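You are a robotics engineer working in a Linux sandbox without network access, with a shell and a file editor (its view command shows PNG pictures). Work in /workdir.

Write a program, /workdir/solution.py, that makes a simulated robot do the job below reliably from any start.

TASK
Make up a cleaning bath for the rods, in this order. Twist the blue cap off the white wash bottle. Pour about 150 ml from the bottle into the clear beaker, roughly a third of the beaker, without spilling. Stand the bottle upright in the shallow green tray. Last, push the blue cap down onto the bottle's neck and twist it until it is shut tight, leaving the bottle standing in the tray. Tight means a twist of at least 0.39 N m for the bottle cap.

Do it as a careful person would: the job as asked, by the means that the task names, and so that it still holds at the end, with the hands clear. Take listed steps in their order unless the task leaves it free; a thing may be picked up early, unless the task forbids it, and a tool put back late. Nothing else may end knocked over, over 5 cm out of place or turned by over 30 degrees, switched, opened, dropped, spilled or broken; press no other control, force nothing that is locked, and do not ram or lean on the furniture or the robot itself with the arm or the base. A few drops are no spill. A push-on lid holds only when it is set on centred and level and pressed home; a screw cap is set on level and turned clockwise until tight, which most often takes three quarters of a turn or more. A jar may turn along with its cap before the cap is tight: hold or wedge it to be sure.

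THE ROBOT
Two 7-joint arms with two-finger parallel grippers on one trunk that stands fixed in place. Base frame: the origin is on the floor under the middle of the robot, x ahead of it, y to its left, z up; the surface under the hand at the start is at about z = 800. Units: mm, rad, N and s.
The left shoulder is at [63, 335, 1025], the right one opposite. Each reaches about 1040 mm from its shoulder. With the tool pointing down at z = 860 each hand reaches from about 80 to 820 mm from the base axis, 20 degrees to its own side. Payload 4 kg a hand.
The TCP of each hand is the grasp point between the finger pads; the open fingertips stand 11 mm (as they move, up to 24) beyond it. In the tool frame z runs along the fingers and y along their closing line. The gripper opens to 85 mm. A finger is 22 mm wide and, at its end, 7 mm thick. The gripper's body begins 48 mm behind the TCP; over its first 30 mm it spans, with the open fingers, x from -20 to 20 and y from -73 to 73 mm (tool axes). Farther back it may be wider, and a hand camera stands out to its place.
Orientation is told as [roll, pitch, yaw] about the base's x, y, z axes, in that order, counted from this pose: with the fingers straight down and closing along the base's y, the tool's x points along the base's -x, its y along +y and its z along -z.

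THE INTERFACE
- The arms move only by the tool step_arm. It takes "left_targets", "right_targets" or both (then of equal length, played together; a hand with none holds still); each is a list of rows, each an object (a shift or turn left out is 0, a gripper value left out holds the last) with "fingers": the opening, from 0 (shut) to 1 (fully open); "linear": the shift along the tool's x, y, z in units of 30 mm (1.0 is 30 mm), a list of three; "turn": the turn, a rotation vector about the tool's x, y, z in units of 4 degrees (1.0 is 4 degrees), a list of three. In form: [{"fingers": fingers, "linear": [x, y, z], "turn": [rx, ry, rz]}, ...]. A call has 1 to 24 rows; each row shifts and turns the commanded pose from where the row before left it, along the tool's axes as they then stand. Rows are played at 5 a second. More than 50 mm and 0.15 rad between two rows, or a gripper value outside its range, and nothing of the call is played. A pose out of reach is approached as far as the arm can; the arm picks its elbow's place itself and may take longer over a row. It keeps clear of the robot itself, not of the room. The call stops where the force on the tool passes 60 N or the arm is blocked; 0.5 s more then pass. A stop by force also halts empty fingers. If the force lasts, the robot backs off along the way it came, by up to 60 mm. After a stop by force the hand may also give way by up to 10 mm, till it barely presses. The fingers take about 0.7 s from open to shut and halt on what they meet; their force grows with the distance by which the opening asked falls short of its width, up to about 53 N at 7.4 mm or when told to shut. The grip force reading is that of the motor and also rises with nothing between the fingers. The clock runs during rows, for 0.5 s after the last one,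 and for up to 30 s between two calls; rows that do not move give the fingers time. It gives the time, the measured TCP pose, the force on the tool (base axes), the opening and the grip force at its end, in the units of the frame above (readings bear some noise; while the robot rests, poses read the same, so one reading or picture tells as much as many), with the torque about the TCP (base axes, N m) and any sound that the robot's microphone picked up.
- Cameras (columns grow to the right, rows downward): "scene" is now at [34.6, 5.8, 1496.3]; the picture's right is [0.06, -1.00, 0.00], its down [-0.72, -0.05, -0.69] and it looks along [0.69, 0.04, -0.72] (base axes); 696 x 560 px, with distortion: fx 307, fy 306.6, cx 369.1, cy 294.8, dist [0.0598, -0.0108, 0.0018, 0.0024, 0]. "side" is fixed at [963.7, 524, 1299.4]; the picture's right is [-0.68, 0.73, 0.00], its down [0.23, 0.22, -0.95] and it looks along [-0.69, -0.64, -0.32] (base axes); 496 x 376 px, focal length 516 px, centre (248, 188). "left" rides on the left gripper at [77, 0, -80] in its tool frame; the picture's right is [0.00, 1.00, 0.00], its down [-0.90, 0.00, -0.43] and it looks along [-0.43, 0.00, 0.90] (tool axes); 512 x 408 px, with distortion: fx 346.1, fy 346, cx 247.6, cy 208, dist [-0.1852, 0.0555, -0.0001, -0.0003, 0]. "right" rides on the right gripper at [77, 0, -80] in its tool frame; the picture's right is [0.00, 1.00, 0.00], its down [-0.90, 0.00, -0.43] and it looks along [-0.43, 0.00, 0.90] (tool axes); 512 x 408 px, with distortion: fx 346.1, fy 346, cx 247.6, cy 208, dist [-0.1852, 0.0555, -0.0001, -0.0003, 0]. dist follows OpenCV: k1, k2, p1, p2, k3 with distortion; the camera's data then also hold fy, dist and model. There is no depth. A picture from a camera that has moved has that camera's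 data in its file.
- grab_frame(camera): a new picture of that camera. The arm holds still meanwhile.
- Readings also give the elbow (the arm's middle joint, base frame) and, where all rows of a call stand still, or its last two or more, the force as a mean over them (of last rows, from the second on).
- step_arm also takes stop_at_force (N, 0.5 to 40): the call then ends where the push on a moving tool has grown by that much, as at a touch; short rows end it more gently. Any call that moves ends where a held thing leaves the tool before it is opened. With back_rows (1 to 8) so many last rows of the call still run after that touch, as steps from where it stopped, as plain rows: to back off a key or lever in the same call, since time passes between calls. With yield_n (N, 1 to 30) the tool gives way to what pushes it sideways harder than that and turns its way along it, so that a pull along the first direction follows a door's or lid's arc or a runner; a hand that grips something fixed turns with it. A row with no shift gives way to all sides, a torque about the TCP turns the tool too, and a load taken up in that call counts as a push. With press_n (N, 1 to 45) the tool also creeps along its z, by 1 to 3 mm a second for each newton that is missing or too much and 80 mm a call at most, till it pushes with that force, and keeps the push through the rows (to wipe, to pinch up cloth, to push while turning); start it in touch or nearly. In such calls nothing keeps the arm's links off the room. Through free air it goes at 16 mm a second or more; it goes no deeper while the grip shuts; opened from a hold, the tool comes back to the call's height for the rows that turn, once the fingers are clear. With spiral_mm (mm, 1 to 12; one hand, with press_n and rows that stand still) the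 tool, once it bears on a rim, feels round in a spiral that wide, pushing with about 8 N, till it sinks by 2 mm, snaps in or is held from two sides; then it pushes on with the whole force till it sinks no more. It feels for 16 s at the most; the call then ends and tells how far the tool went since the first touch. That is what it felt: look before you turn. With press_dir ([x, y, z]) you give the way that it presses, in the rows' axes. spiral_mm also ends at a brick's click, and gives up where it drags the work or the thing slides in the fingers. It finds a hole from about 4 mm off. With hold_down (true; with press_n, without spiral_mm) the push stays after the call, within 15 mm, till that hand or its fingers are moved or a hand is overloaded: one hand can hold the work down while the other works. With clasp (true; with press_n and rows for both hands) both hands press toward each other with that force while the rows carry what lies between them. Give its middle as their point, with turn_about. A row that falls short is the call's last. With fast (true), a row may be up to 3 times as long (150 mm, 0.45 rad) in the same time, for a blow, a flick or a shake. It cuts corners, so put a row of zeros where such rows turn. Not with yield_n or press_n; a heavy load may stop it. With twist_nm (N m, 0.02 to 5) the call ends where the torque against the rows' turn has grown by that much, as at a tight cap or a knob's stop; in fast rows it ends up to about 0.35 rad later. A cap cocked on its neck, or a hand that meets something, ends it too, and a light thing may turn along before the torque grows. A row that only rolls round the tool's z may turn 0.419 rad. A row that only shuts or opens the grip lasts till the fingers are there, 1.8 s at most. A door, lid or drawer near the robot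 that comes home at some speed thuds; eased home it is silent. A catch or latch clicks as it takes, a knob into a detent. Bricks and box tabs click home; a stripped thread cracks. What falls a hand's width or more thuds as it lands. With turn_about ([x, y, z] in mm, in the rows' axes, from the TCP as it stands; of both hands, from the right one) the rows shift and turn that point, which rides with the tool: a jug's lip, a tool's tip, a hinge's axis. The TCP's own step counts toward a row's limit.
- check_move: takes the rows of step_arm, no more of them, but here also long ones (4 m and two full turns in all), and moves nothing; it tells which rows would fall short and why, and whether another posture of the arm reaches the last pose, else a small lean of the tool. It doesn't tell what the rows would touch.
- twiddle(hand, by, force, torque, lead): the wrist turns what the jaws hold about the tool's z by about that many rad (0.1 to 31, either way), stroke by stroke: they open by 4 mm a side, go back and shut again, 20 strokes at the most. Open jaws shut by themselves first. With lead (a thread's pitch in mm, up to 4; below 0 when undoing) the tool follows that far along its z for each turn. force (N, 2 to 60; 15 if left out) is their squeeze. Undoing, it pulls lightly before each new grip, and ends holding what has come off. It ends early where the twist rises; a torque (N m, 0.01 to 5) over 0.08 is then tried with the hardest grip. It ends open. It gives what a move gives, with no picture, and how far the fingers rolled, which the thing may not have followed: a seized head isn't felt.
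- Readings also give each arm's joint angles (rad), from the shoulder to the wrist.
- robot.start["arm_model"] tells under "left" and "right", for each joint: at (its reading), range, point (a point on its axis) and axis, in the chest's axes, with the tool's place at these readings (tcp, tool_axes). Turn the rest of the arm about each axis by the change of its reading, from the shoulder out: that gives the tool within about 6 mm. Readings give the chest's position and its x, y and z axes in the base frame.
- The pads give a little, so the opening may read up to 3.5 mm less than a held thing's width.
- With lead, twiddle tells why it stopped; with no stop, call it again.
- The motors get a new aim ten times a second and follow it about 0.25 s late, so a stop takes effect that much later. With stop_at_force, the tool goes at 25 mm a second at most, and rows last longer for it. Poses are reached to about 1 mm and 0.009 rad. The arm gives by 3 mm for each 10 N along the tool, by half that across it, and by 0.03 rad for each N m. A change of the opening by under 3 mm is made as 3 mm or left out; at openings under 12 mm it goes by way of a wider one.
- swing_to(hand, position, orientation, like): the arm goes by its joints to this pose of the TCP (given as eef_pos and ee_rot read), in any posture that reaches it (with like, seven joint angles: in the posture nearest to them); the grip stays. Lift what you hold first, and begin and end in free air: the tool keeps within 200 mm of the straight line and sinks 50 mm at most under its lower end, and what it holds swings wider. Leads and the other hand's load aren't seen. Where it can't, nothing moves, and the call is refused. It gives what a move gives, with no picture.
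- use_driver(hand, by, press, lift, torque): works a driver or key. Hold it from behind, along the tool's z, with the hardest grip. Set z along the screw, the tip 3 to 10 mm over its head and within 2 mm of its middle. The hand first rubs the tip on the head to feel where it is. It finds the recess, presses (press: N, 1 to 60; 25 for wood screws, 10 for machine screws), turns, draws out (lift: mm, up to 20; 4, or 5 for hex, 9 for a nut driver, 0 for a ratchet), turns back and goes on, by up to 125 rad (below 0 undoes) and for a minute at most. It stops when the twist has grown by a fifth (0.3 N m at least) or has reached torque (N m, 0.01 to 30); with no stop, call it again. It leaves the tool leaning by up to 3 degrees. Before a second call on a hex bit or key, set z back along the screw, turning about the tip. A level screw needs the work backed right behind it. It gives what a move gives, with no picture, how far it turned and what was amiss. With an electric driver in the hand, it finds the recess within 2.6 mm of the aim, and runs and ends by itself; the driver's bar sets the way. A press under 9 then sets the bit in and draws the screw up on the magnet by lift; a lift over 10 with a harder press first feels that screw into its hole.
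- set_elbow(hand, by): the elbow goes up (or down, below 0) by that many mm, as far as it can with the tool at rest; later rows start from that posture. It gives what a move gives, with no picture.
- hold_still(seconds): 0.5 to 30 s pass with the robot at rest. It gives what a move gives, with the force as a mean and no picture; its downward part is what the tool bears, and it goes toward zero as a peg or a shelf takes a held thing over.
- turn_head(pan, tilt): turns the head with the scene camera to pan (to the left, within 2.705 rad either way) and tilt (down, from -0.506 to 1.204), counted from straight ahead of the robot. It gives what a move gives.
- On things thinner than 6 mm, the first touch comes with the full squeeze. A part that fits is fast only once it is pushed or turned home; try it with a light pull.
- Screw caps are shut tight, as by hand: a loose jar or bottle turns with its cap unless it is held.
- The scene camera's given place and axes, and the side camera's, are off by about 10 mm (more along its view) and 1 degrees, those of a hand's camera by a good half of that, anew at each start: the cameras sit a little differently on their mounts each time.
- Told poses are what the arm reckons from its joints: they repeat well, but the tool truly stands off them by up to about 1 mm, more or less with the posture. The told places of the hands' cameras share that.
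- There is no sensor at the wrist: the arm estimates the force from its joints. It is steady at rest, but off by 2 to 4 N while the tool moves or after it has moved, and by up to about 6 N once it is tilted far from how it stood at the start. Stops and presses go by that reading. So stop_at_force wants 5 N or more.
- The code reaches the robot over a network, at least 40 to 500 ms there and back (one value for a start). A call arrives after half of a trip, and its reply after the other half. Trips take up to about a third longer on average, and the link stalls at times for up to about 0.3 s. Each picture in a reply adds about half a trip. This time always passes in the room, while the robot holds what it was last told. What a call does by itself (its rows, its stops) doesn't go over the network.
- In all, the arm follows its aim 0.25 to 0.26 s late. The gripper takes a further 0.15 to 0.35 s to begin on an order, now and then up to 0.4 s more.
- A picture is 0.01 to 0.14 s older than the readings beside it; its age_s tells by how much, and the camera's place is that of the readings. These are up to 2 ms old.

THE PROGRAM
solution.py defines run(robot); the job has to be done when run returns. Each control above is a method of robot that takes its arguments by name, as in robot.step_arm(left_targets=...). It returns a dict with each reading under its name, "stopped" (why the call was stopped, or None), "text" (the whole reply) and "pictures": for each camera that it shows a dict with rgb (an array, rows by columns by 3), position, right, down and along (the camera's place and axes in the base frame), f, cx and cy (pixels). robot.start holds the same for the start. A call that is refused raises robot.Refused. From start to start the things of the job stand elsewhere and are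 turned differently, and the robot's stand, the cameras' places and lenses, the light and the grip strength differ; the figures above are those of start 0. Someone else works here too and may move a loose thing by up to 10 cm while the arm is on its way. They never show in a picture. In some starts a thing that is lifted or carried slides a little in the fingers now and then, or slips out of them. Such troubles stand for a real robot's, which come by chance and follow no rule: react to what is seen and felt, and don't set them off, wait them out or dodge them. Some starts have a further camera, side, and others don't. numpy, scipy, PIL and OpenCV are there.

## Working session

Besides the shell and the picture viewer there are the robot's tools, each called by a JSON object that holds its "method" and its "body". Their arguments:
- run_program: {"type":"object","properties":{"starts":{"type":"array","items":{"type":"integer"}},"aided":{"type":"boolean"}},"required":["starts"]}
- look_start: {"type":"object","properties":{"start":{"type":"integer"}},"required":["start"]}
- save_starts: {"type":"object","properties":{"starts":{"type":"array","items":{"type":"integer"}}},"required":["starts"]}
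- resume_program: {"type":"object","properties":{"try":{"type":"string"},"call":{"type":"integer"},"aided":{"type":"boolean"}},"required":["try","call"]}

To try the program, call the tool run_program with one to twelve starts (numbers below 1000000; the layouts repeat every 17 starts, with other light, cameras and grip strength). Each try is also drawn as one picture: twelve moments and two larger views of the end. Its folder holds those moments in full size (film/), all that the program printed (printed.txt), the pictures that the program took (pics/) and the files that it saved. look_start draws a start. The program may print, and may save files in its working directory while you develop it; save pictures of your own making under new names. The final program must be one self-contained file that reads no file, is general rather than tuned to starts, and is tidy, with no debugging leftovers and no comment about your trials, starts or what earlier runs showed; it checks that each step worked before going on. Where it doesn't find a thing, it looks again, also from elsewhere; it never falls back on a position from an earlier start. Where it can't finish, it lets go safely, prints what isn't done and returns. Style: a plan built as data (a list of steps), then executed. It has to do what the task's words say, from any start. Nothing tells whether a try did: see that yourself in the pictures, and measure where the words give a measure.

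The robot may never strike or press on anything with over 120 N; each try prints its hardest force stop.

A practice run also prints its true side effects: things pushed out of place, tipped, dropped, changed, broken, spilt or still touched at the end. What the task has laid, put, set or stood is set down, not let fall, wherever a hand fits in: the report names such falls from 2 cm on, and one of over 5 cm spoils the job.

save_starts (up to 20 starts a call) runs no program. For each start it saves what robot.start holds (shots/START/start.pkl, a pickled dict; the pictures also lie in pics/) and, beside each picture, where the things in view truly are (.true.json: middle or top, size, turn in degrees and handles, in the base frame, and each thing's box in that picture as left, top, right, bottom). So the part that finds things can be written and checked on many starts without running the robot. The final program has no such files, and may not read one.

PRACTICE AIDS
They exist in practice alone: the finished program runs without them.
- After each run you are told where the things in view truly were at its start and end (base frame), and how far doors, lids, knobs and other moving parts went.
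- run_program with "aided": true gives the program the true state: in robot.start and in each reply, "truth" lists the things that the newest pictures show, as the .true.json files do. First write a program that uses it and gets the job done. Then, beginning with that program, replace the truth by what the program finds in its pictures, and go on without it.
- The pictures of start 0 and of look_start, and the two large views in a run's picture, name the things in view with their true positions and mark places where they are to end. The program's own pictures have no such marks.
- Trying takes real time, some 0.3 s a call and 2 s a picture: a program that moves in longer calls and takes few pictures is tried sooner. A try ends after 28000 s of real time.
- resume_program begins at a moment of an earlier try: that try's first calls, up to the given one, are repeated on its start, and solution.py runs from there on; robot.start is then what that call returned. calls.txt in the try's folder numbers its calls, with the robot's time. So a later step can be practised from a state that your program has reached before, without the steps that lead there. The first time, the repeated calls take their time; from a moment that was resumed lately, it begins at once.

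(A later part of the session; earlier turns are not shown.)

```bash
cd /workdir; cat dev/p6_job.py
```

```text
# ---------------------------------------------------------------- the job

# The left hand's poses for looking the bench over; the last one is where it rests.
SURVEY = np.array([(427, 167, 1163, -66, 68, -75), (403, 158, 1119, -93, 45, -177),
                   (580, 286, 1114, -52, 53, -156), (456, 328, 1110, 190, 98, 0)]) * [1, 1, 1, DEG, DEG, DEG]
NEARBY = (150, 150)  # half size of the area searched for a thing that may have been moved
CAP_BERTH = 220.0  # from so far off the bottle is in no hand's way to the loose cap
DETOUR = 3.0  # what it costs the capper to go by way of its rest


class Job:
    """What the robot knows and holds, and the steps of the job."""

    def __init__(self, robot):
        self.robot = robot
        self.hands = [Hand(robot, name) for name in SIDE]
        self.holder = self.capper = self.room = self.mouth = None
        self.mounts = {camera: np.zeros(6) for camera in (*SIDE, "scene")}
        self.done, self.surveys = set(), 0
        self.holding = self.opened = False
        self.ml, self.tilt, self.turned = 0.0, 50.0, 0.0
        self.slide, self.cap_bias, self.poor_looks = np.zeros(3), np.zeros(4), []

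    # Looking.

    def snap(self, camera):
        return View(camera, self.robot.grab_frame(camera=camera)["pictures"][camera]).correct(self.mounts[camera])

    def past_arms(self, view):
        return view.hide(np.concatenate([hand.balls() for hand in self.hands]))

    def find(self, thing, views, near=None):
        """Where the bottle, the beaker, the tray or the loose cap shows in views, or None."""
        area, level = (WORKPLACE, BENCH) if near is None else ((near, NEARBY), near[2])
        if thing == "tray":
            place, quality = find_tray(views, area)
        elif thing == "beaker":
            place, quality = find_standing([view for view in views if view.camera in SIDE], BEAKER, level, area, 5)
        elif thing == "bottle":
            place, quality = find_standing(views, UNCAPPED if self.opened else CAPPED, level, area, 7)
        else:
            place, _, quality = find_loose_cap(views, level, WORKPLACE)
        note("find", thing, place, quality)
        doubtful = thing == "cap" or near is not None and gap(place, near) > 10
        return place if quality > (SHOWS_WELL if doubtful else SHOWS) else None

    def see(self, hand, model, guess, spread, what):
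        """Where exactly the hand's camera sees a thing that should be at guess."""
        place, quality = find_near(self.snap(hand.name), model, guess, spread)
        note("see", what, place, quality)
        if quality < SHOWS:
            raise Setback(f"the {what} does not show where it should")
        return place

    def survey(self):
        """Looks the bench over with all cameras, from other places each time."""
        self.robot.turn_head(pan=0.0, tilt=0.85)
        views, aside = [], self.surveys * np.array([-15, 20 * (-1) ** self.surveys, 15])
        self.surveys += 1
        for pose in shifted(SURVEY, np.tile(aside, (len(SURVEY), 1))):
            for hand in self.hands:
                hand.swing(pose * [1, hand.side, 1, hand.side, 1, hand.side])
            views += [self.past_arms(self.snap(hand.name)) for hand in self.hands]
        views.append(self.past_arms(self.snap("scene")))
        for hand in self.hands:
            hand.at_rest = copy.copy(hand)
        self.mounts = calibrate(views)
        views = [view.correct(self.mounts[view.camera]) for view in views]
        places = {}
        for thing in ("bottle", "beaker", "tray"):
            places[thing] = self.find(thing, views)
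            if places[thing] is None:
                raise Setback(f"the {thing} was not found")
            views = [view.hide(bottle_balls(places["bottle"])) for view in views]
        self.room = Room(clutter_heights(views), cap=self.room and self.room.cap, **places)

    def steer(self, plan):
        """Takes the capper along the route that plan makes, by way of its rest if that is better. Returns the route."""
        options = []
        for detour, start in ((0, self.capper), (DETOUR, self.capper.at_rest)):
            if all(detour < cost for cost, _, _ in options):
                with contextlib.suppress(NoWay):
                    route = plan(Routes(start, self.room))
                    options.append((route.cost[0] + detour, detour, route))
        if not options:
            raise NoWay("no clear way was found for the hand that works the cap")
        _, detour, route = min(options)
        if detour:
            note("by way of rest")
            self.park_capper()
            route = plan(Routes(self.capper, self.room))
        note("steer", route.pose[0], route.cost)
        self.capper.go(route.legs["reach"][0])
        return route

    def park_capper(self):
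        capper = self.capper
        try:
            route = plan_above(Routes(capper, self.room), [capper.at_rest.pose[:3]], [0], self.holder.balls())
            capper.go(route.legs["reach"][0])
        except NoWay:
            note("parks by swing")
            capper.move([raised(capper.pose, SWING_Z + 50)], 25)
        with contextlib.suppress(NoWay):
            capper.swing(capper.at_rest.pose)

    def watch(self, foot, swept=HELD[:0], angles=FROM_ABOVE, shunned=()):
        """Brings the capper's camera to look at what stands at foot, out of the way of the balls swept."""
        present = self.holder.balls()

        def plan(routes):
            looks = plan_looks(routes, foot, angles, present)
            looks.cost += hindrance(looks, foot, np.r_[present, swept], swept if angles is FROM_ASIDE else present)
            for yaw in shunned:
                looks.cost += 4 * (np.cos(looks.pose[:, 3] - yaw) > 0.9)
            return looks.best(1)

        self.steer(plan)

    def locate(self, thing, swept=HELD[:0], angles=FROM_ABOVE, shunned=()):
        """Finds a thing again, if need be from several sides, and tells whether it has been moved.

        A new place counts only once a second look has borne it out."""
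        room, views = self.room, []
        old = last = getattr(room, thing)
        for _ in range(5):
            self.watch(last, swept, angles, shunned)
            shunned = [*shunned, self.capper.pose[3]]
            views = views[:-1] + [self.past_arms(self.snap(camera)) for camera in (self.capper.name, "scene")]
            if thing != "bottle":
                views = [view.hide(bottle_balls(room.bottle + self.lift() * UP)) for view in views]
            place = self.find(thing, views, old)
            if place is not None and gap(place, last) < 10:
                setattr(room, thing, place if thing == "tray" else room.beneath(place))
                return gap(place, old) > 10
            last = last if place is None else place
        raise Setback(f"the {thing} was not found again")

    def confirm(self, thing, *args):
        if self.locate(thing, *args):
            raise Setback(f"the {thing} has been moved")

    # The bottle.

    def plan(self, holder, capper):
        """The holder's best route through all that is left to do with the bottle."""
        room, routes, waiting = self.room, Routes(holder, self.room), capper.balls()
        tops = [room.tray + CAP_TOP * UP] + ([] if room.cap is None else [room.cap + PINCH_H * UP])
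        reaches, capping = over_cap(capper, np.array(tops))
        if not self.holding:
            routes = plan_take(routes, waiting)
        if Job.uncap not in self.done and over_cap(capper, room.bottle[None] + CAP_TOP * UP)[0][0] > 0.3:
            spots = room.free_spots(BOTTLE_R)
            routes = plan_shift(routes, spots[over_cap(capper, spots + CAP_TOP * UP)[0] < 0.05][:12:2], waiting)
        if Job.pour not in self.done:
            routes = plan_pour(routes, plan_looks(Routes(capper.at_rest, room), room.beaker, FROM_ASIDE, HELD[:0]))
        routes = plan_tray(routes, capping[0], capping[1:].reshape(-1, 4))
        routes.cost += reaches[0] + ("shift" in routes.legs)
        note("plan", holder.name, routes.cost, {k: (v[0, -1, :4] / [1, 1, 1, DEG]).round().astype(int).tolist() for k, v in routes.legs.items() if k in ("grip", "shift", "to beaker", "to tray")})
        return routes.best(1)

    def share_out(self):
        """Decides which hand holds the bottle and which works the cap."""
        options = []
        for holder, capper in (self.hands, self.hands[::-1]):
            with contextlib.suppress(NoWay):
                options.append((self.plan(holder, capper).cost[0], holder.name, holder, capper))
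        if not options:
            self.done.discard(Job.survey)
            raise Setback("neither hand has a clear way to do the job")
        *_, self.holder, self.capper = min(options)

    def held_foot(self):
        mouth, axis = held_bottle(self.slide)
        return self.holder.pose[:3] + frame(self.holder.pose) @ (mouth - BOTTLE_H * axis)

    def lift(self):
        """How far the bottle is off what lies beneath it."""
        return self.held_foot()[2] - self.room.bottle[2] if self.holding else 0.0

    def see_slide(self, view):
        """Sees how the bottle sits in the fingers by now, with the help of the capper's view."""
        holder, model = self.holder, UNCAPPED if self.opened else CAPPED
        views = self.snap(holder.name), self.past_arms(view)
        self.slide = find_slide(*views, model, holder.tcp, holder.axes, self.slide)
        self.room.bottle = self.room.beneath(self.held_foot())

    def held_badly(self):
        return (np.abs(self.slide) > MOST_SLIDE).any()

    def take_bottle(self):
        """Makes sure that the holder has a good grip on the bottle, looking again at each stage of the way."""
        holder, room = self.holder, self.room
        if self.holding and self.held_badly():
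            self.stand_bottle() if self.lift() < 6 else self.stand_aside()
        if self.holding:
            return
        route = self.plan(holder, self.capper)
        holder.swing(route.legs["swing"][0, 0], route.swept[0])
        self.confirm("bottle", route.balls(until="grip"))
        holder.go(route.legs["reach"][0])
        self.confirm("bottle", route.balls(after="reach", until="grip"))
        for distance in (STAND_OFF / 2, 0):
            room.bottle = self.see(holder, CLOSE_BODY, room.bottle, 4, "bottle")
            aligned = backed(grip_pose(room.bottle, holder.pose[3]), distance)
            holder.go([backed(aligned, STAND_OFF / 2), aligned], 12)
        self.close_on_bottle()

    def close_on_bottle(self):
        self.holder.fingers(0)
        if not self.holder.holds(BOTTLE_R):
            raise Setback("the fingers did not close on the bottle")
        self.holding, self.slide = True, np.zeros(3)

    def bear(self, stops, step=15, turn=0.07):
        """Moves the held bottle, and notices if it is lost on the way."""
        holder = self.holder
        stopped = holder.move(stops, step, turn)
        self.room.bottle = self.room.beneath(self.held_foot())
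        if not holder.holds(BOTTLE_R):
            self.holding = False
            raise Setback("the bottle slipped out of the fingers")
        if stopped:
            raise Setback(f"the arm with the bottle was stopped: {stopped}")

    def bear_along(self, route, leg):
        """Lifts and carries the bottle along a leg of route, with a look at the grip after each stretch."""
        middle, *end = route.legs[leg][0]
        for stops in (route.legs[leg + " up"][0], [middle], end):
            held_well = not self.held_badly()
            self.bear([shifted(stop, -self.slide[0] * UP) for stop in stops])
            self.see_slide(self.snap(self.capper.name))
            if held_well and self.held_badly():
                raise Setback("the bottle has slid in the fingers")

    def bring(self, thing):
        """Carries the bottle to the beaker or the tray, with the other hand's camera on it. Returns the route."""
        self.take_bottle()
        route = self.plan(self.holder, self.capper)
        self.confirm(thing, route.balls(HELD, until="to " + thing))
        self.bear_along(route, "to " + thing)
        return route

    def stand_bottle(self):
        """Sets the bottle down, lets it come upright, and takes it again."""
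        holder, room = self.holder, self.room
        if not holder.lower(max(self.lift(), 0) + 25) or self.lift() > 6 and not holder.lower(self.lift() + 16):
            raise Setback("the bottle did not come to stand")
        holder.fingers(1)
        self.holding = False
        room.bottle = self.see(holder, CLOSE_BODY, room.bottle, 4, "bottle")
        holder.go([grip_pose(room.bottle, holder.pose[3])], 8)
        self.close_on_bottle()

    def stand_aside(self, berth=0):
        """Stands the held bottle on a free spot, at least berth from the loose cap."""
        self.park_capper()
        spots = self.room.free_spots(BOTTLE_R, self.room.cap, berth)
        routes = plan_shift(Routes(self.holder, self.room), spots[:36:3], self.capper.balls())
        self.done.discard(Job.stand_in_tray)
        self.bear_along(routes.follow("away", retreat(routes.pose)).best(1), "shift")
        self.stand_bottle()

    def back_off(self):
        """Opens the holder's fingers and takes them away from the bottle."""
        holder = self.holder
        self.holding = False
        holder.fingers(1)
        if holder.pose[2] < SWING_Z - 30:
            ahead = (self.room.bottle - holder.pose[:3]) @ heading(holder.pose[3])
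            away, up = retreat(holder.pose, np.clip(STAND_OFF - ahead, 0, STAND_OFF))
            self.watch(self.room.bottle, holder.sweep([away, up]))
            holder.go([away], 12)
            holder.go([up], 25)

    def fetch(self):
        """Takes the bottle and, if the capper can't reach its cap, stands it on a free spot nearer by."""
        self.take_bottle()
        route = self.plan(self.holder, self.capper)
        if "shift" in route.legs:
            self.watch(self.room.bottle, route.balls(HELD, until="stand"))
            self.bear_along(route, "shift")
        if self.lift() > 10:
            self.stand_bottle()

    def stand_in_tray(self):
        self.bring("tray")
        self.confirm("tray")
        self.stand_bottle()
        self.confirm("tray")

    # The cap on the bottle.

    def hover(self, places, turns=(0, -1.1, 1.1)):
        """Brings the capper's fingers over one of places, with room for its wrist to turn there."""
        self.steer(lambda routes: plan_above(routes, places, turns, self.holder.balls()))

    def cap_seat(self):
        return self.room.bottle + CAP_TOP * UP

    def rise(self):
        """Takes the capper straight up from the bottle, and unwinds its wrist if that is near its end."""
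        capper = self.capper
        above = raised(pose_at(capper.pose[:3], capper.pose[3], math.pi / 2), self.cap_seat()[2] + CAP_HOVER)
        unwind = capper.side * (capper.q[6] - np.clip(capper.q[6], -2.3, 2.3))
        capper.go([above, above + [0, 0, 0, unwind, 0, 0]], 12)

    def straddle_cap(self, top):
        """Brings the open fingers down round the cap on the bottle."""
        capper = self.capper
        capper.fingers(0.7)
        self.hover([top])
        for height in (25, CAP_SINK):
            top = self.see(capper, CAP, top, 4, "cap")
            capper.settle(pose_at(top + height * UP, capper.pose[3], math.pi / 2))

    def see_cap_and_mouth(self):
        """From over the open bottle: its mouth, and the held cap's top in the tool frame with its lean."""
        capper = self.capper
        for turn in (0, 0.4, -0.8):
            capper.go([capper.pose + [0, 0, 0, turn, 0, 0]])
            view = self.snap(capper.name)
            mouth, mouth_shows = find_near(view, MOUTH, self.room.bottle + BOTTLE_H * UP, 4)
            cap, cap_shows = find_held_cap(view, capper.tcp, capper.axes)
            note("cap and mouth", mouth, mouth_shows, cap, cap_shows)
            if min(mouth_shows, cap_shows) > SHOWS:
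                return mouth, cap
        raise Setback("the cap does not show over the bottle's open mouth")

    def unscrew(self):
        """Undoes the cap that the fingers are round, and lifts it off."""
        if not any("come off" in self.capper.twiddle(by=-12.0, force=50, lead=-THREAD_PITCH)[0] for _ in range(2)):
            raise Setback("the cap did not come off")
        self.opened, self.room.cap = True, None
        self.done.discard(Job.seat_cap)
        self.rise()

    def uncap(self):
        capper = self.capper
        if not self.opened:
            self.fetch()
            self.straddle_cap(self.cap_seat())
            self.unscrew()
        if capper.holds(CAP_R):
            mouth, cap = self.see_cap_and_mouth()
            # The cap hangs level and right over the mouth: what the camera makes of it otherwise is the camera's error.
            self.cap_bias = cap - [(mouth - capper.tcp) @ capper.axes[:, 0], cap[1], CAP_SINK, 0]

    def seat_cap(self):
        """Sets the cap level on the neck, pushes it down, and starts it on its thread with half a turn."""
        capper = self.capper
        self.take_bottle()
        self.take_cap()
        self.hover([self.cap_seat()], (0, -math.pi - 0.5, 0.5))
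        mouth, cap = self.see_cap_and_mouth()
        *top, lean = cap - self.cap_bias

        def on_rim():
            note("height", (capper.tcp + capper.axes @ top - mouth)[2])
            return (capper.tcp + capper.axes @ top - mouth)[2] > CAP_H - 5

        pose = pose_at(mouth + (CAP_H + 10) * UP, capper.pose[3], math.pi / 2 + lean)
        capper.settle(shifted(pose, -frame(pose) @ top))
        if not capper.lower(CAP_H + 12) or not capper.holds(CAP_R):
            raise Setback("the cap did not meet the neck")
        capper.press([{}] * 5, **({"spiral_mm": 5} if on_rim() else {}))
        if on_rim():
            raise Setback("the cap rests on the rim of the neck")
        yaw = capper.pose[3]
        stopped = capper.press([{"turn": [0, 0, 3]}] * 15, twist_nm=TIGHT_NM, turn_about=top)
        self.opened, self.mouth, self.turned = False, mouth, yaw - capper.pose[3]
        note("turned", np.array(top), lean, stopped, self.turned, on_rim())
        capper.fingers(0.7)
        self.rise()

    def tighten(self):
        """Turns the cap on to the torque. One that binds early sits askew, and is taken off to be set anew."""
        capper, top = self.capper, self.mouth + (CAP_TOP - BOTTLE_H) * UP
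        self.take_bottle()
        self.straddle_cap(top + UP)
        stopped, turned = capper.twiddle(by=10.0, force=30, torque=TIGHT_NM, lead=THREAD_PITCH)
        self.turned += turned
        note("twiddled", stopped, self.turned)
        if "rose to the torque" not in stopped or self.turned < LEAST_TURN:
            self.unscrew()
            raise Setback("the cap did not run home on its thread")
        capper.fingers(0.7)
        self.rise()
        self.see(capper, CAP, top, 4, "cap")

    # The loose cap.

    def lay_cap(self, swept, taker):
        """Lays the held cap on a free spot near the bottle and the tray, in taker's reach and clear of swept."""
        capper, room = self.capper, self.room
        spots = room.free_spots(CAP_R, room.bottle, 125) + PINCH_H * UP
        cost, balls = over_cap(taker, spots)
        cost = np.maximum(cost, over_cap(capper, spots)[0])
        cost += 4 * shortfall((clearance(balls[..., :3], swept) - balls[..., 3]).min(1), 50)
        self.hover(spots[np.argsort(cost + (gap(spots, capper.pose) + gap(spots, room.tray)) / 250)[:12:2]], [0])
        capper.go([shifted(capper.pose, (15 - CAP_HOVER) * UP)], 15)
        if not capper.lower(25) or not capper.holds(CAP_R):
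            raise Setback("the cap did not come to lie on the bench")
        capper.fingers(0.7)
        room.cap = room.beneath(capper.tcp)
        capper.go([shifted(capper.pose, CAP_HOVER * UP)], 15)

    def put_cap_aside(self):
        """Gets the cap out of the way, unless it has come to lie so."""
        room = self.room
        if self.opened and (room.cap is None or gap(room.cap, room.tray) < 110 or not self.holding):
            swept = self.plan(self.holder, self.capper).balls(after="to tray")
            self.take_cap()
            self.lay_cap(swept, self.capper)
        if not self.holding:
            self.park_capper()

    def take_cap(self):
        """Makes sure that the capper has the cap, and first turns it top up if it lies otherwise."""
        capper, room, turned_along = self.capper, self.room, None
        for _ in range(5):
            if capper.holds(CAP_R):
                room.cap = None
                return
            capper.fingers(0.7)
            self.locate("cap")
            self.hover([room.cap + PINCH_H * UP], [0])
            view = self.snap(capper.name)
            foot, axis, quality = find_loose_cap([view], room.cap[2], (room.cap, (12, 12)))
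            hollow = match([view], HOLLOW, foot[None], UP, 2)[0] > 0.5
            note("loose cap", foot, axis, quality, hollow)
            if quality < SHOWS:
                raise Setback("the cap does not show where it should")
            if axis is not None:
                yaws = axis + math.pi * np.arange(-3, 4)
                if turned_along is not None:
                    yaws = yaws[np.cos(yaws - turned_along) > 0]
                turned_along = self.turn_over(foot, yaws, 70 * DEG)
            elif hollow:
                turned_along = self.turn_over(foot, capper.side * YAWS, 50 * DEG)
            else:
                capper.go([pinch_pose(foot + 18 * UP, capper.pose[3], math.pi / 2)], 15)
                capper.lower(18)
                self.close_on_cap()
        raise Setback("the cap could not be turned top up")

    def close_on_cap(self):
        self.capper.fingers(0)
        if not self.capper.holds(CAP_R):
            raise Setback("the fingers did not close on the cap")

    def turn_over(self, foot, yaws, dip):
        """Gives the loose cap a quarter turn. Returns the yaw along which it was turned."""
        capper = self.capper
        legs = self.steer(lambda routes: plan_turn_over(routes, foot, yaws, dip, self.holder.balls())).legs
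        capper.go(legs["grip"][0], 10)
        self.close_on_cap()
        capper.go(legs["turn"][0], 10, 0.08)
        capper.lower(30)
        capper.fingers(0.7)
        capper.go(legs["away"][0], 15)
        return capper.pose[3]

    def seek_cap(self):
        """Looks for the cap after it has left the fingers: on the bottle's neck, else on the bench."""
        capper, room, lost_at = self.capper, self.room, self.capper.tcp
        capper.fingers(0.7)
        self.hover([self.cap_seat()])
        top, quality = find_near(self.snap(capper.name), CAP, self.cap_seat() + 2 * UP, 4)
        note("on the neck", quality)
        if quality > SHOWS_WELL:
            self.straddle_cap(top)
            self.unscrew()
        else:
            room.cap = room.beneath(lost_at)
            self.locate("cap")

    # The pour.

    def pour(self):
        """Tilts the bottle by ever smaller steps, till the level in the beaker is right."""
        holder, room, camera = self.holder, self.room, self.capper.name
        route = self.bring("beaker")
        self.confirm("beaker", route.balls(HELD, after="to beaker", until="pour"), FROM_ASIDE, self.poor_looks)
        place, yaw, sense = room.beaker, holder.pose[3], np.sign(route.legs["pour"][0, 0, 5])
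        before = self.snap(camera)
        beaker, shows = find_near(before, BEAKER, place, 4)
        note("beaker", beaker, shows)
        if shows < SHOWS:
            self.poor_looks.append(self.capper.pose[3])
            raise Setback("the beaker does not show well enough to read its level")

        def tip(*tilts):
            mouth, _ = held_bottle(self.slide)
            self.bear([pour_pose(place, yaw, sense, tilt * DEG, mouth) for tilt in tilts], 10, 0.06)

        def gauge(expected):
            self.robot.hold_still(seconds=1.5)
            view = self.snap(camera)
            if match([view], BEAKER, beaker[None], UP, 0)[0] < 0.4 * shows:
                self.poor_looks.append(self.capper.pose[3])
                raise Setback("the beaker no longer shows where it was")
            seen = liquid_volume(view, before, beaker, expected)
            note("pour", self.tilt, seen, expected)
            self.see_slide(view)
            return expected if seen is None else seen

        tip(*np.linspace(0, self.tilt, 6))
        try:
            while self.ml < WANTED_ML - 8:
                step = np.clip((WANTED_ML - self.ml) / ML_PER_DEGREE * 0.6, 0.3, 3.0)
                if self.tilt + step > 104:
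                    raise Setback("the bottle gave too little")
                tip(self.tilt + step)
                given = ML_PER_DEGREE * step * (self.ml > 10)
                self.tilt, self.ml = self.tilt + step, self.ml + given
                # Nothing can be poured back, so a level that hardly seems to rise is not believed.
                self.ml = max(gauge(self.ml), self.ml - given / 2)
        finally:
            if self.holding:
                tip(55, 40, 20, 0)
        self.ml = (self.ml + gauge(self.ml)) / 2
        if self.ml < WANTED_ML - 15:
            raise Setback("the beaker holds too little")

    # The end, and setbacks.

    def finish(self):
        self.back_off()
        self.locate("bottle")
        self.locate("tray")
        note("end", self.room.bottle, self.room.tray)
        if gap(self.room.bottle, self.room.tray) > IN_TRAY:
            self.done.discard(Job.stand_in_tray)
            raise Setback("the bottle no longer stands in the tray")

    def recover(self):
        """After a setback: frees the hands, and finds again what they have lost."""
        capper, room = self.capper, self.room
        if not self.holder:
            return
        if gap(capper.pose, room.bottle) < BOTTLE_R:
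            if not self.opened:
                capper.fingers(0.7)
            self.rise()
        if room.cap is not None:
            capper.fingers(0.7)
        capper.go([raised(capper.pose, BENCH + PINCH_H + CAP_HOVER)], 15)
        if not self.holding:
            self.back_off()
            self.locate("bottle")
        if self.opened and room.cap is None and not capper.holds(CAP_R):
            self.seek_cap()

    def start_afresh(self):
        """After a dead end: frees the hands, with the cap where either can take it, to share out the work anew."""
        room = self.room
        if not self.holder:
            return
        with contextlib.suppress(NoWay):
            self.recover()
        if self.holding and room.cap is not None and gap(room.bottle, room.cap) < CAP_BERTH:
            self.stand_aside(CAP_BERTH)
        self.put_bottle_down()
        self.park_capper()
        self.holder.swing(self.holder.at_rest.pose)
        self.done -= {Job.share_out, Job.put_cap_aside}
        if room.cap is not None:
            self.capper, self.holder = sorted(self.hands, key=lambda hand: hand.side * -room.cap[1])
        if self.opened:
            self.take_cap()
            self.lay_cap(TRUNK, self.holder)
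            self.park_capper()

    def put_cap_down(self):
        if self.opened and self.capper.holds(CAP_R):
            self.lay_cap(self.holder.balls(), self.capper)

    def put_bottle_down(self):
        if self.lift() > 10:
            self.stand_aside()
        self.back_off()


PLAN = [
    ("look the bench over", Job.survey),
    ("share out the work between the hands", Job.share_out),
    ("twist the cap off the bottle", Job.uncap),
    ("lay the cap aside", Job.put_cap_aside),
    ("pour 150 ml into the beaker", Job.pour),
    ("stand the bottle in the tray", Job.stand_in_tray),
    ("push the cap onto the neck", Job.seat_cap),
    ("twist the cap tight", Job.tighten),
    ("take the hands clear", Job.finish),
]
LETTING_GO = [
    ("put the cap down", Job.put_cap_down),
    ("put the bottle down", Job.put_bottle_down),
]
TRIES = 6


def attempt(job, name, action):
    """Runs action. Returns None if it worked, else the remedy to be taken."""
    try:
        action(job)
    except (Setback, job.robot.Refused) as setback:
        print(f"Setback in '{name}': {setback}")
        return Job.start_afresh if isinstance(setback, NoWay) else Job.recover
    return None


def run(robot):
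    """Takes the first step of the plan that is not done, till none is left; a setback may undo earlier steps."""
    job, setbacks, remedy = Job(robot), collections.Counter(), None
    while undone := [(name, step) for name, step in PLAN if step not in job.done]:
        name, step = undone[0]
        if setbacks[name] == TRIES:
            for release in LETTING_GO if job.holder else []:
                attempt(job, *release)
            print("Not done:", "; ".join(name for name, _ in undone))
            return
        action = remedy or step
        remedy = attempt(job, name, action)
        if remedy:
            setbacks[name] += 1
        elif action is step:
            job.done.add(step)
    print(f"Done, with about {job.ml:.0f} ml in the beaker.")
```

```bash
cd /workdir; cat dev/p0_head.py dev/p5_hand.py dev/p4_plan.py
```

```text
"""Makes up the cleaning bath: cap off, 150 ml into the beaker, bottle into the tray, cap on tight.

One hand, the holder, takes the bottle from the side and pours by rolling its wrist. The other, the
capper, works the cap from above, lays it aside for the pour, and watches the level in the beaker.

Lengths are in mm and angles in rad, in the base frame unless said otherwise. A pose is (x, y, z,
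yaw, dip, roll): the fingers point toward yaw and dip below level, and are rolled about themselves;
with no roll the hand's camera hangs beneath or behind them.
"""
import collections
import contextlib
import copy
import itertools
import math

import cv2
import numpy as np
from scipy import ndimage
from scipy.optimize import least_squares
from scipy.spatial.distance import cdist
from scipy.spatial.transform import Rotation

DEG = math.pi / 180
UP = np.array([0.0, 0.0, 1.0])
TOOL_DOWN = np.diag([-1.0, 1.0, -1.0])
SIDE = {"left": 1, "right": -1}
BENCH = 800.0
WORKPLACE = (560.0, 0.0), (350, 520)  # middle and half size of what the arms can work on
CELL, FLAT_H, CLUTTER_H = 10, 24, 160

# The things of the job.
WANTED_ML, TIGHT_NM = 150.0, 0.6
BOTTLE_R, BOTTLE_H = 37.0, 188.0
BOTTLE_PROFILE = np.array([(0, 16.5), (14, 16.5), (16, 19), (20, 18.5), (52, 37), (188, 37)])  # from the mouth
MOUTH_R, NECK_R, COLLAR_DROP = 14.0, 16.5, 16.0
CAP_R, CAP_H, CAP_TOP, THREAD_PITCH = 19.0, 16.0, 191.0, 4.0
ML_PER_DEGREE = 20.0  # what a bottle of this shape gives as it is tilted on, once it flows
BEAKER_R, BEAKER_H, BORE_R, BEAKER_FLOOR = 39.0, 110.0, 36.0, 4.0
TRAY_SIZE, TRAY_H, TRAY_FLOOR = (138.0, 115.0), 16.0, 9.0

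# How the hands take them.
GRIP_H, GRIP_PAST, GRIP_DIP, STAND_OFF = 95.0, 2.0, 25 * DEG, 75.0
CAP_SINK = 4.0  # how far the cap's top lies beyond the TCP
CAP_HOVER = 62.0  # from this height over the cap's seat the camera sees the mouth past the held cap
FINGERTIP = np.array([11.0, 0.0, 22.5])  # its corner in the tool frame, with the cap between the fingers
PINCH_H = 24.5  # the TCP's height for taking the cap off the bench
CARRY = 35.0  # how high the bottle is carried
SWING_Z = 1110.0  # above this a hand swings clear of all that stands on the bench
MOST_SLIDE = np.array([18.0, 9.0, 0.12])  # beyond this the bottle is set down and taken anew
IN_TRAY = 20.0  # how far the bottle may stand from the tray's middle
LEAST_TURN = 2.5  # a cap that binds sooner is not on its thread

# The hand in the tool frame: its camera, and balls (x, y, z, radius) that cover it, the fingers' first.
EYE, EYE_TILT = np.array([77.0, 0.0, -80.0]), 25.5 * DEG
HAND = np.array([(0, side * y, z, r) for y, z, r in ((46, 3, 12), (48, -20, 14), (56, -50, 18), (52, -78, 20))
                 for side in (-1, 1)]
                + [(83, 0, -88, 19), (55, 0, -108, 18), (-46, 0, -100, 22), (0, 0, -80, 38), (0, 0, -120, 44),
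                   (58, 28, -158, 23), (58, -28, -158, 23), (0, 0, -165, 48), (0, 0, -215, 48),
                   (0, 0, -262, 48), (0, 0, -309, 54)], float)


class Setback(Exception):
    """A step did not work out; it may be tried again."""


class NoWay(Setback):
    """No clear route was found for an arm."""


# ---------------------------------------------------------------- the hands

class Hand:
    """One arm: its last readings, the pose it was told, and its moves."""

    def __init__(self, robot, name):
        self.robot, self.name, self.side = robot, name, SIDE[name]
        self.arm = Arm(robot.start["arm_model"][name], np.array(robot.start["chest position"]))
        self.read(robot.start)
        self.pose = self.aim = self.at_rest = None

    def read(self, reply):
        self.tcp = np.array(reply[self.name + "_eef_pos"])
        self.axes = Rotation.from_euler("xyz", reply[self.name + "_ee_rot"]).as_matrix() @ TOOL_DOWN
        self.q = np.array(reply[self.name + "_joint angles"])
        self.opening = reply[self.name + "_opening"]
        return reply["stopped"] if "stopped" in reply else None

    def balls(self):
        return self.arm.balls(self.q[None])[0]

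    def sweep(self, stops):
        """Balls that cover the arm on a short way through stops."""
        poses = np.array([self.pose, *between([self.pose, *stops], 50, 0.3)])
        return self.arm.balls(self.arm.inverse(poses, np.tile(self.q, (len(poses), 1)), 8)[0]).reshape(-1, 4)

    def take_stock(self, near):
        """After a call that left the hand somewhere else than told: goes on from where it is."""
        twist = rotvec(self.axes @ frame(near).T)[2]
        self.pose, self.aim = pose_at(self.tcp, near[3] + twist, near[4], near[5]), (self.tcp, self.axes)

    def swing(self, pose, near=ELBOW_UP):
        """Goes by the joints to pose, in a posture like near or, if there is no way to that, like the present one."""
        angles = Rotation.from_matrix(frame(pose) @ TOOL_DOWN).as_euler("xyz").tolist()
        for like in self.arm.inverse(np.array([pose, pose]), np.r_[near, [[*self.q[:6], 0]]], 25)[0]:
            with contextlib.suppress(self.robot.Refused):
                self.read(self.robot.swing_to(
                    hand=self.name, position=pose[:3].tolist(), orientation=angles, like=like.tolist()))
                self.pose, self.aim = pose, (pose[:3], frame(pose))
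                return
        raise NoWay(f"the {self.name} arm found no way to swing")

    def rows(self, rows, **options):
        return self.read(self.robot.step_arm(**{self.name + "_targets": rows}, **options))

    def move(self, stops, step=40, turn=0.13, **options):
        """Goes along straight lines through stops. Returns why it was stopped, or None."""
        poses = between([self.pose, *stops], step, turn)
        astray = rotvec(self.aim[1].T @ frame(self.pose))
        if np.linalg.norm(astray) > turn:
            count = math.ceil(np.linalg.norm(astray) / 0.14)
            self.rows([{"turn": (astray / count / (4 * DEG)).tolist()}] * count)
            self.aim = self.aim[0], frame(self.pose)
        elif np.linalg.norm(astray) > 0.005:
            poses.insert(0, self.pose)
        for start in range(0, len(poses), 24):
            part = np.array(poses[start:start + 24])
            aims = [self.aim, *zip(part[:, :3], frame(part))]
            stopped = self.rows([{"linear": (axes.T @ (next_place - place) / 30).tolist(),
                                  "turn": (rotvec(axes.T @ next_axes) / (4 * DEG)).tolist()}
                                 for (place, axes), (next_place, next_axes) in itertools.pairwise(aims)], **options)
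            off = np.linalg.norm(part[:, :3] - self.tcp, axis=1)
            off += 200 * np.linalg.norm(frame(part) - self.axes, axis=(1, 2))
            self.pose, self.aim = part[-1], aims[-1]
            if stopped or off[-1] > 20:
                self.take_stock(part[off.argmin()])
                return stopped or "the arm fell short of its aim"
        return None

    def go(self, stops, step=40, turn=0.13):
        stopped = self.move(stops, step, turn)
        if stopped:
            raise Setback(f"the {self.name} arm was stopped: {stopped}")

    def settle(self, pose):
        """Goes to pose and takes out what the arm is then still off by."""
        self.go([pose], 20)
        if np.linalg.norm(self.tcp - pose[:3]) > 0.7:
            self.aim = self.tcp, self.aim[1]
            self.pose = pose_at(self.tcp, *pose[3:])
            self.go([pose])

    def lower(self, depth):
        """Goes down until it meets something, by depth at the most. Tells whether it did."""
        return self.move([shifted(self.pose, -depth * UP)], 4, stop_at_force=6) is not None

    def fingers(self, opening):
        self.rows([{"fingers": opening}, {}, {}])

    def work(self, reply):
        """Takes in a call in which the hand turned about its fingers and found its own height."""
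        before, stopped = self.q[6], self.read(reply)
        self.take_stock(pose_at(self.tcp, self.pose[3] - self.side * (self.q[6] - before), *self.pose[4:]))
        return stopped or ""

    def twiddle(self, **options):
        """Turns what the fingers hold. Returns why it ended, and how far they rolled."""
        reply = self.robot.twiddle(hand=self.name, **options)
        return self.work(reply), reply["fingers rolled"]

    def press(self, rows, **options):
        return self.work(self.robot.step_arm(**{self.name + "_targets": rows}, press_n=12, **options))

    def holds(self, radius):
        return -6 < self.opening - 2 * radius < 3


# ---------------------------------------------------------------- planning

YAWS = np.arange(-45, 361, 15) * DEG  # for the left hand; the right one's are mirrored
TURNS = np.arange(-120, 121, 15) * DEG
TRUNK = np.array([(0, 0, z, 75) for z in range(800, 1600, 100)], float)
ELBOW_UP = np.array([[0.4, 0.3, 0.0, 1.5, 0.0, 1.4, 1.5]])
POSTURES = np.array([(0.4, 0.5, out, 1.5, wrist, 1.0, roll)
                     for out in (-0.3, 0.5) for wrist in (-1.5, 1.5) for roll in (-1.5, 1.5)])
CRUISES = [0, 1050, 1100, 1150]
IN_FINGERS = np.array([[0.0, 0, 10, 26]])  # a ball that covers the held cap
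FOREHAND = 13  # so many of an arm's balls lie close round what it holds

# Slopes and distances to look from.
FROM_ABOVE = [(slope * DEG, distance) for slope, distance in ((65, 420), (45, 420), (40, 560))]
FROM_ASIDE = [(slope * DEG, distance) for slope in (26, 34) for distance in (310, 380)]


def clearance(points, balls):
    """How far each point is from the nearest of balls."""
    return (cdist(points.reshape(-1, 3), balls[:, :3]) - balls[:, 3]).min(1).reshape(points.shape[:-1])


class Room:
    """What stands on the bench: the clutter as a field of distances, and the things of the job."""

    def __init__(self, heights, bottle, beaker, tray, cap=None):
        self.bottle, self.beaker, self.tray, self.cap = bottle, beaker, tray, cap
        self.grid = level_grid(*WORKPLACE, CELL, BENCH)
        heights = np.where(np.minimum(gap(self.grid, bottle), gap(self.grid, beaker)) < BEAKER_R + 15, BENCH, heights)
        heights = np.where(gap(self.grid, tray) < 90, np.minimum(heights, BENCH + TRAY_H), heights)
        self.bare = heights == BENCH
        above = BENCH + 4 * np.arange(75) > heights[..., None]
        self.field = ndimage.distance_transform_edt(above, sampling=(CELL, CELL, 4))

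    def cells(self, points):
        return np.moveaxis((points - self.grid[0, 0]) / (CELL, CELL, 4), -1, 0)

    def crowding(self, balls, bottle, others):
        """What it costs to have balls so near the clutter, the beaker, a standing bottle and other balls."""
        centres, radii = balls[..., :3], balls[..., 3]
        clutter = ndimage.map_coordinates(self.field, self.cells(centres), order=1, mode="nearest") - radii
        solid = clearance(centres, np.r_[TRUNK, others])
        for foot, radius, height in ((self.beaker, BEAKER_R, BEAKER_H), (bottle, BOTTLE_R, CAP_TOP)):
            if foot is not None:
                aside, above = gap(centres, foot) - radius, centres[..., 2] - foot[2] - height
                solid = np.minimum(solid, np.hypot(np.maximum(aside, 0), np.maximum(above, 0)))
        clutter, solid = clutter.min(-1), (solid - radii).min(-1)
        return np.where((clutter > -20) & (solid > 0), 3 * shortfall(clutter, 20) + 4 * shortfall(solid, 35), np.inf)

    def is_bare(self, points):
        return ndimage.map_coordinates(self.bare, self.cells(points)[:2], order=0)

    def beneath(self, place):
        """The point of the bench or of the tray's floor that lies under place."""
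        return np.r_[place[:2], self.tray[2] if gap(place, self.tray) < TRAY_SIZE[1] / 2 else BENCH]

    def free_spots(self, radius, shunned=None, berth=0):
        """Places on the bare bench where a thing may be put for a while, those nearest the bottle first."""
        roomy = CELL * ndimage.distance_transform_edt(np.pad(self.bare, 1))[1:-1, 1:-1] > radius + 25
        berths = [(thing, radius + 105) for thing in (self.beaker, self.tray, self.cap)] + [(shunned, berth)]
        for thing, distance in berths:
            roomy &= thing is None or gap(self.grid, thing) > distance
        spots = self.grid[::3, ::3][(roomy & (self.grid[..., 0] > 360))[::3, ::3]]
        if not len(spots):
            raise NoWay("no free place was found on the bench")
        return spots[np.argsort(gap(spots, self.bottle))]


class Routes:
    """Candidate routes of one hand: their named legs, their cost, and the pose and posture they end in."""

    def __init__(self, hand, room):
        self.arm, self.side, self.room = hand.arm, hand.side, room
        self.pose, self.q, self.cost, self.legs = hand.pose[None], hand.q[None], np.zeros(1), {}
        self.swept, self.ends = [], {}

    def pick(self, index):
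        picked = copy.copy(self)
        picked.pose, picked.q, picked.cost = self.pose[index], self.q[index], self.cost[index]
        picked.legs = {name: stops[index] for name, stops in self.legs.items()}
        picked.swept = [q[index] for q in self.swept]
        return picked

    def branch(self, *choices):
        """Every route with every combination of choices, and what each of these has chosen."""
        if not all(map(len, choices)):
            raise NoWay("no free place was found on the bench")
        index, *chosen = np.indices([len(self.cost), *map(len, choices)]).reshape(len(choices) + 1, -1)
        return self.pick(index), *(np.array(choice)[i] for choice, i in zip(choices, chosen))

    def follow(self, name, stops, bottle=None, others=HELD[:0], load=HELD[:0]):
        """Adds a leg through stops, at the cost of its length, its worst moment and its last."""
        stops = np.stack(np.broadcast_arrays(self.pose, *stops), 1)
        way = np.diff(stops, axis=1)
        length = np.linalg.norm(way[..., :3], axis=2).sum(1) / 1500 + np.abs(way[..., 3:]).sum((1, 2)) / 15
        self.q, alive = self.q.copy(), np.flatnonzero(np.isfinite(self.cost))
        worst, last = np.zeros((2, len(length)))
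        for poses in between(stops.transpose(1, 0, 2), 45, 0.3):
            if len(alive):
                q, short = self.arm.inverse(poses[alive], self.q[alive], 2)
                cost = self.arm.strain(q) + self.room.crowding(self.arm.balls(q, load), bottle, others)
                self.q[alive], last[alive] = q, np.where(short < 3, cost, np.inf)
                worst, alive = np.maximum(worst, last), alive[np.isfinite(last[alive])]
            self.swept = self.swept + [self.q.copy()]
        self.legs, self.ends = {**self.legs, name: stops[:, 1:]}, {**self.ends, name: len(self.swept)}
        self.pose, self.cost = stops[:, -1], self.cost + length + worst + last / 2
        return self

    def balls(self, load=HELD[:0], after=None, until=None):
        """Balls that cover the arm along the first route, between the ends of two of its legs."""
        postures = np.array(self.swept)[self.ends.get(after):self.ends.get(until), 0]
        return self.arm.balls(postures[::-2], load).reshape(-1, 4)

    def best(self, count):
        """The cheapest of the possible routes, one for each end pose."""
        order = np.argsort(self.cost)[:np.isfinite(self.cost).sum()]
        if not len(order):
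            raise NoWay("no clear way was found for the arm")
        ends = np.c_[(heading(self.pose[:, 3]) * 9).round(), self.pose[:, 4:].round(2),
                     np.sign(self.pose[:, 5]), self.q[:, 5] > 0][order]
        return self.pick(order[np.sort(np.unique(ends, axis=0, return_index=True)[1])[:count]])

    def fly(self, name, goals, heights, others):
        """Adds a leg of the capper to goals (a pose for each route), at one of several heights."""
        routes, cruise = self.branch(heights)
        goals = np.repeat(goals, len(routes.cost) // len(goals), 0)
        stops = [raised(routes.pose, cruise), raised(goals, cruise), goals]
        return routes.follow(name, stops, self.room.bottle, others, IN_FINGERS)

    def carry(self, name, goals, others=HELD[:0]):
        """Adds a leg that takes the bottle to above goals: low if it can, round or over what is in the way."""
        routes, way = self.branch([(CARRY, 0), (CARRY, 110), (CARRY, -110), (CARRY + 35, 0), (BEAKER_H + 30, 0)])
        lift, bend = way.T
        goals = np.repeat(goals, len(routes.cost) // len(goals), 0)
        start, end = (raised(pose, BENCH + GRIP_H + lift) for pose in (routes.pose, goals))
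        middle = shifted((start + end) / 2, bend[:, None] * unit(np.cross(UP, (end - start)[:, :3])))
        routes.cost = routes.cost + (lift - CARRY) / 20
        routes.follow(name + " up", [start], others=others)
        return routes.follow(name, [middle, end, raised(goals, BENCH + GRIP_H + CARRY)], others=others, load=HELD)


def over_cap(hand, tops):
    """For caps with these tops: what it costs the hand to work them from above, and the balls of its arm there."""
    cost, q = np.zeros(len(tops)), np.repeat(ELBOW_UP, len(tops), 0)
    for height in (CAP_HOVER, 0):
        q, short = hand.arm.inverse(pose_at(tops + UP * height, hand.side * math.pi / 2, math.pi / 2), q, 15)
        cost = np.maximum(cost, np.where(short < 2, hand.arm.strain(q), np.inf))
    return cost, hand.arm.balls(q)[:, 11:]


def plan_take(routes, others):
    """To the standing bottle, from any side and in any posture."""
    bottle, present = routes.room.bottle, routes.q
    routes, yaw, seed = routes.branch(np.arange(0, 360, 15) * DEG, POSTURES * [routes.side, 1, routes.side, 1, 1, 1, 1])
    routes.pose = raised(backed(grip_pose(bottle, yaw), STAND_OFF), SWING_Z)
    routes.q, short = routes.arm.inverse(routes.pose, seed, 25)
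    routes.cost = routes.cost + np.where(short < 1, np.abs(routes.q - present).sum(1) / 30, np.inf)
    routes.legs, routes.swept = {"swing": routes.pose[:, None]}, [routes.q]
    grip = grip_pose(bottle, yaw)
    routes.follow("reach", [backed(grip, STAND_OFF)], bottle, others)
    return routes.follow("grip", [grip], None, others).best(16)


def plan_shift(routes, spots, others):
    """With the bottle to one of spots."""
    routes, spot, turn = routes.branch(spots, np.array([-60, -30, 0, 30, 60]) * DEG)
    routes = routes.carry("shift", grip_pose(spot, routes.pose[:, 3] + turn), others).best(40)
    return routes.follow("stand", [shifted(routes.pose, -CARRY * UP)], others=others).best(20)


def plan_pour(routes, looks):
    """With the bottle to the beaker's side, through the whole tilt and upright again, in sight of one of looks."""
    routes, turn, sense = routes.branch(TURNS, [-1, 1])
    routes = routes.carry("to beaker", pour_pose(routes.room.beaker, routes.pose[:, 3] + turn, sense, 0)).best(80)
    tilts = np.array([20, 40, 55, 70, 85, 100, 70, 55, 30, 0]) * DEG
    arc = [pour_pose(routes.room.beaker, routes.pose[:, 3], np.sign(routes.pose[:, 5]), tilt) for tilt in tilts]
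    routes = routes.follow("pour", arc, load=HELD).best(30)
    for i in range(len(routes.cost)):
        swept = routes.pick([i]).balls(HELD, after="to beaker")
        routes.cost[i] += (looks.cost + hindrance(looks, routes.room.beaker, swept, swept)).min()
    return routes.best(30)


def plan_tray(routes, capping, fetching):
    """With the bottle into the tray, and the empty hand away.

    It keeps clear of the capper's balls over the tray (capping) and, if it can, at the loose cap (fetching)."""
    routes, turn = routes.branch(TURNS)
    tray = routes.room.tray
    routes = routes.carry("to tray", grip_pose(tray, routes.pose[:, 3] + turn)).best(60)
    down = grip_pose(tray, routes.pose[:, 3])
    routes.follow("into tray", [down], others=capping)
    routes.cost += np.minimum(routes.room.crowding(routes.arm.balls(routes.q), None, fetching), 5)
    return routes.follow("away", retreat(down)).best(1)


def plan_above(routes, places, turns, others):
    """To a pose with the fingers straight down over one of places, from which they can go down there and turn."""
    routes, place, yaw = routes.branch(places, routes.side * YAWS)
    routes = routes.fly("reach", pose_at(place + CAP_HOVER * UP, yaw, math.pi / 2), CRUISES, others).best(20)
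    near = (routes.room.bottle, others) if gap(places[0], routes.room.bottle) > BOTTLE_R else (None, others[FOREHAND:])
    return routes.follow("work", [routes.pose + [0, 0, -CAP_HOVER, turn, 0, 0] for turn in turns], *near).best(1)


def plan_turn_over(routes, foot, yaws, dip, others):
    """To a loose cap with the fingers tilted by dip, and with it a little way up and on to the opposite tilt."""
    routes, yaw = routes.branch(yaws)
    routes = routes.fly("reach", shifted(pinch_pose(foot, yaw, dip), 50 * UP), CRUISES, others).best(30)
    bottle = routes.room.bottle
    routes, turn = routes.follow("grip", [shifted(routes.pose, -50 * UP)], bottle, others).branch(1.5 * TURNS)
    lifted = shifted(routes.pose, 20 * UP)
    routes.follow("turn", [lifted, pose_at(lifted[:, :3], lifted[:, 3] + turn, 140 * DEG)], bottle, others)
    return routes.follow("away", [shifted(routes.pose, 50 * UP)], bottle, others).best(1)


def plan_looks(routes, foot, angles, others):
    """To poses that look at what stands at foot; those with bare bench behind it cost less."""
    routes, yaw, angle = routes.branch(routes.side * YAWS, angles)
    behind = [foot + far * heading(yaw + aside) for far in (60, 85, 110, 135) for aside in (-0.25, 0, 0.25)]
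    routes.cost = 2 * (1 - routes.room.is_bare(np.array(behind)).mean(0))
    return routes.fly("reach", look_pose(foot + 60 * UP, yaw, *angle.T), [1090, 1160], others).best(50)


def hindrance(looks, foot, swept, screen):
    """What it costs the routes of plan_looks that the balls swept are near the arm, and screen in the line of sight."""
    balls, target = looks.arm.balls(looks.q, IN_FINGERS), foot + 35 * UP
    eyes = looks.pose[:, :3] + frame(looks.pose) @ EYE
    sight = clearance(target + np.linspace(0.15, 0.9, 10)[:, None, None] * (eyes - target), screen).min(0)
    room = (clearance(balls[..., :3], swept) - balls[..., 3]).min(1)
    return np.where(room > 5, 4 * shortfall(room, 45) + 8 * shortfall(np.maximum(sight, -10), 40), np.inf)
```

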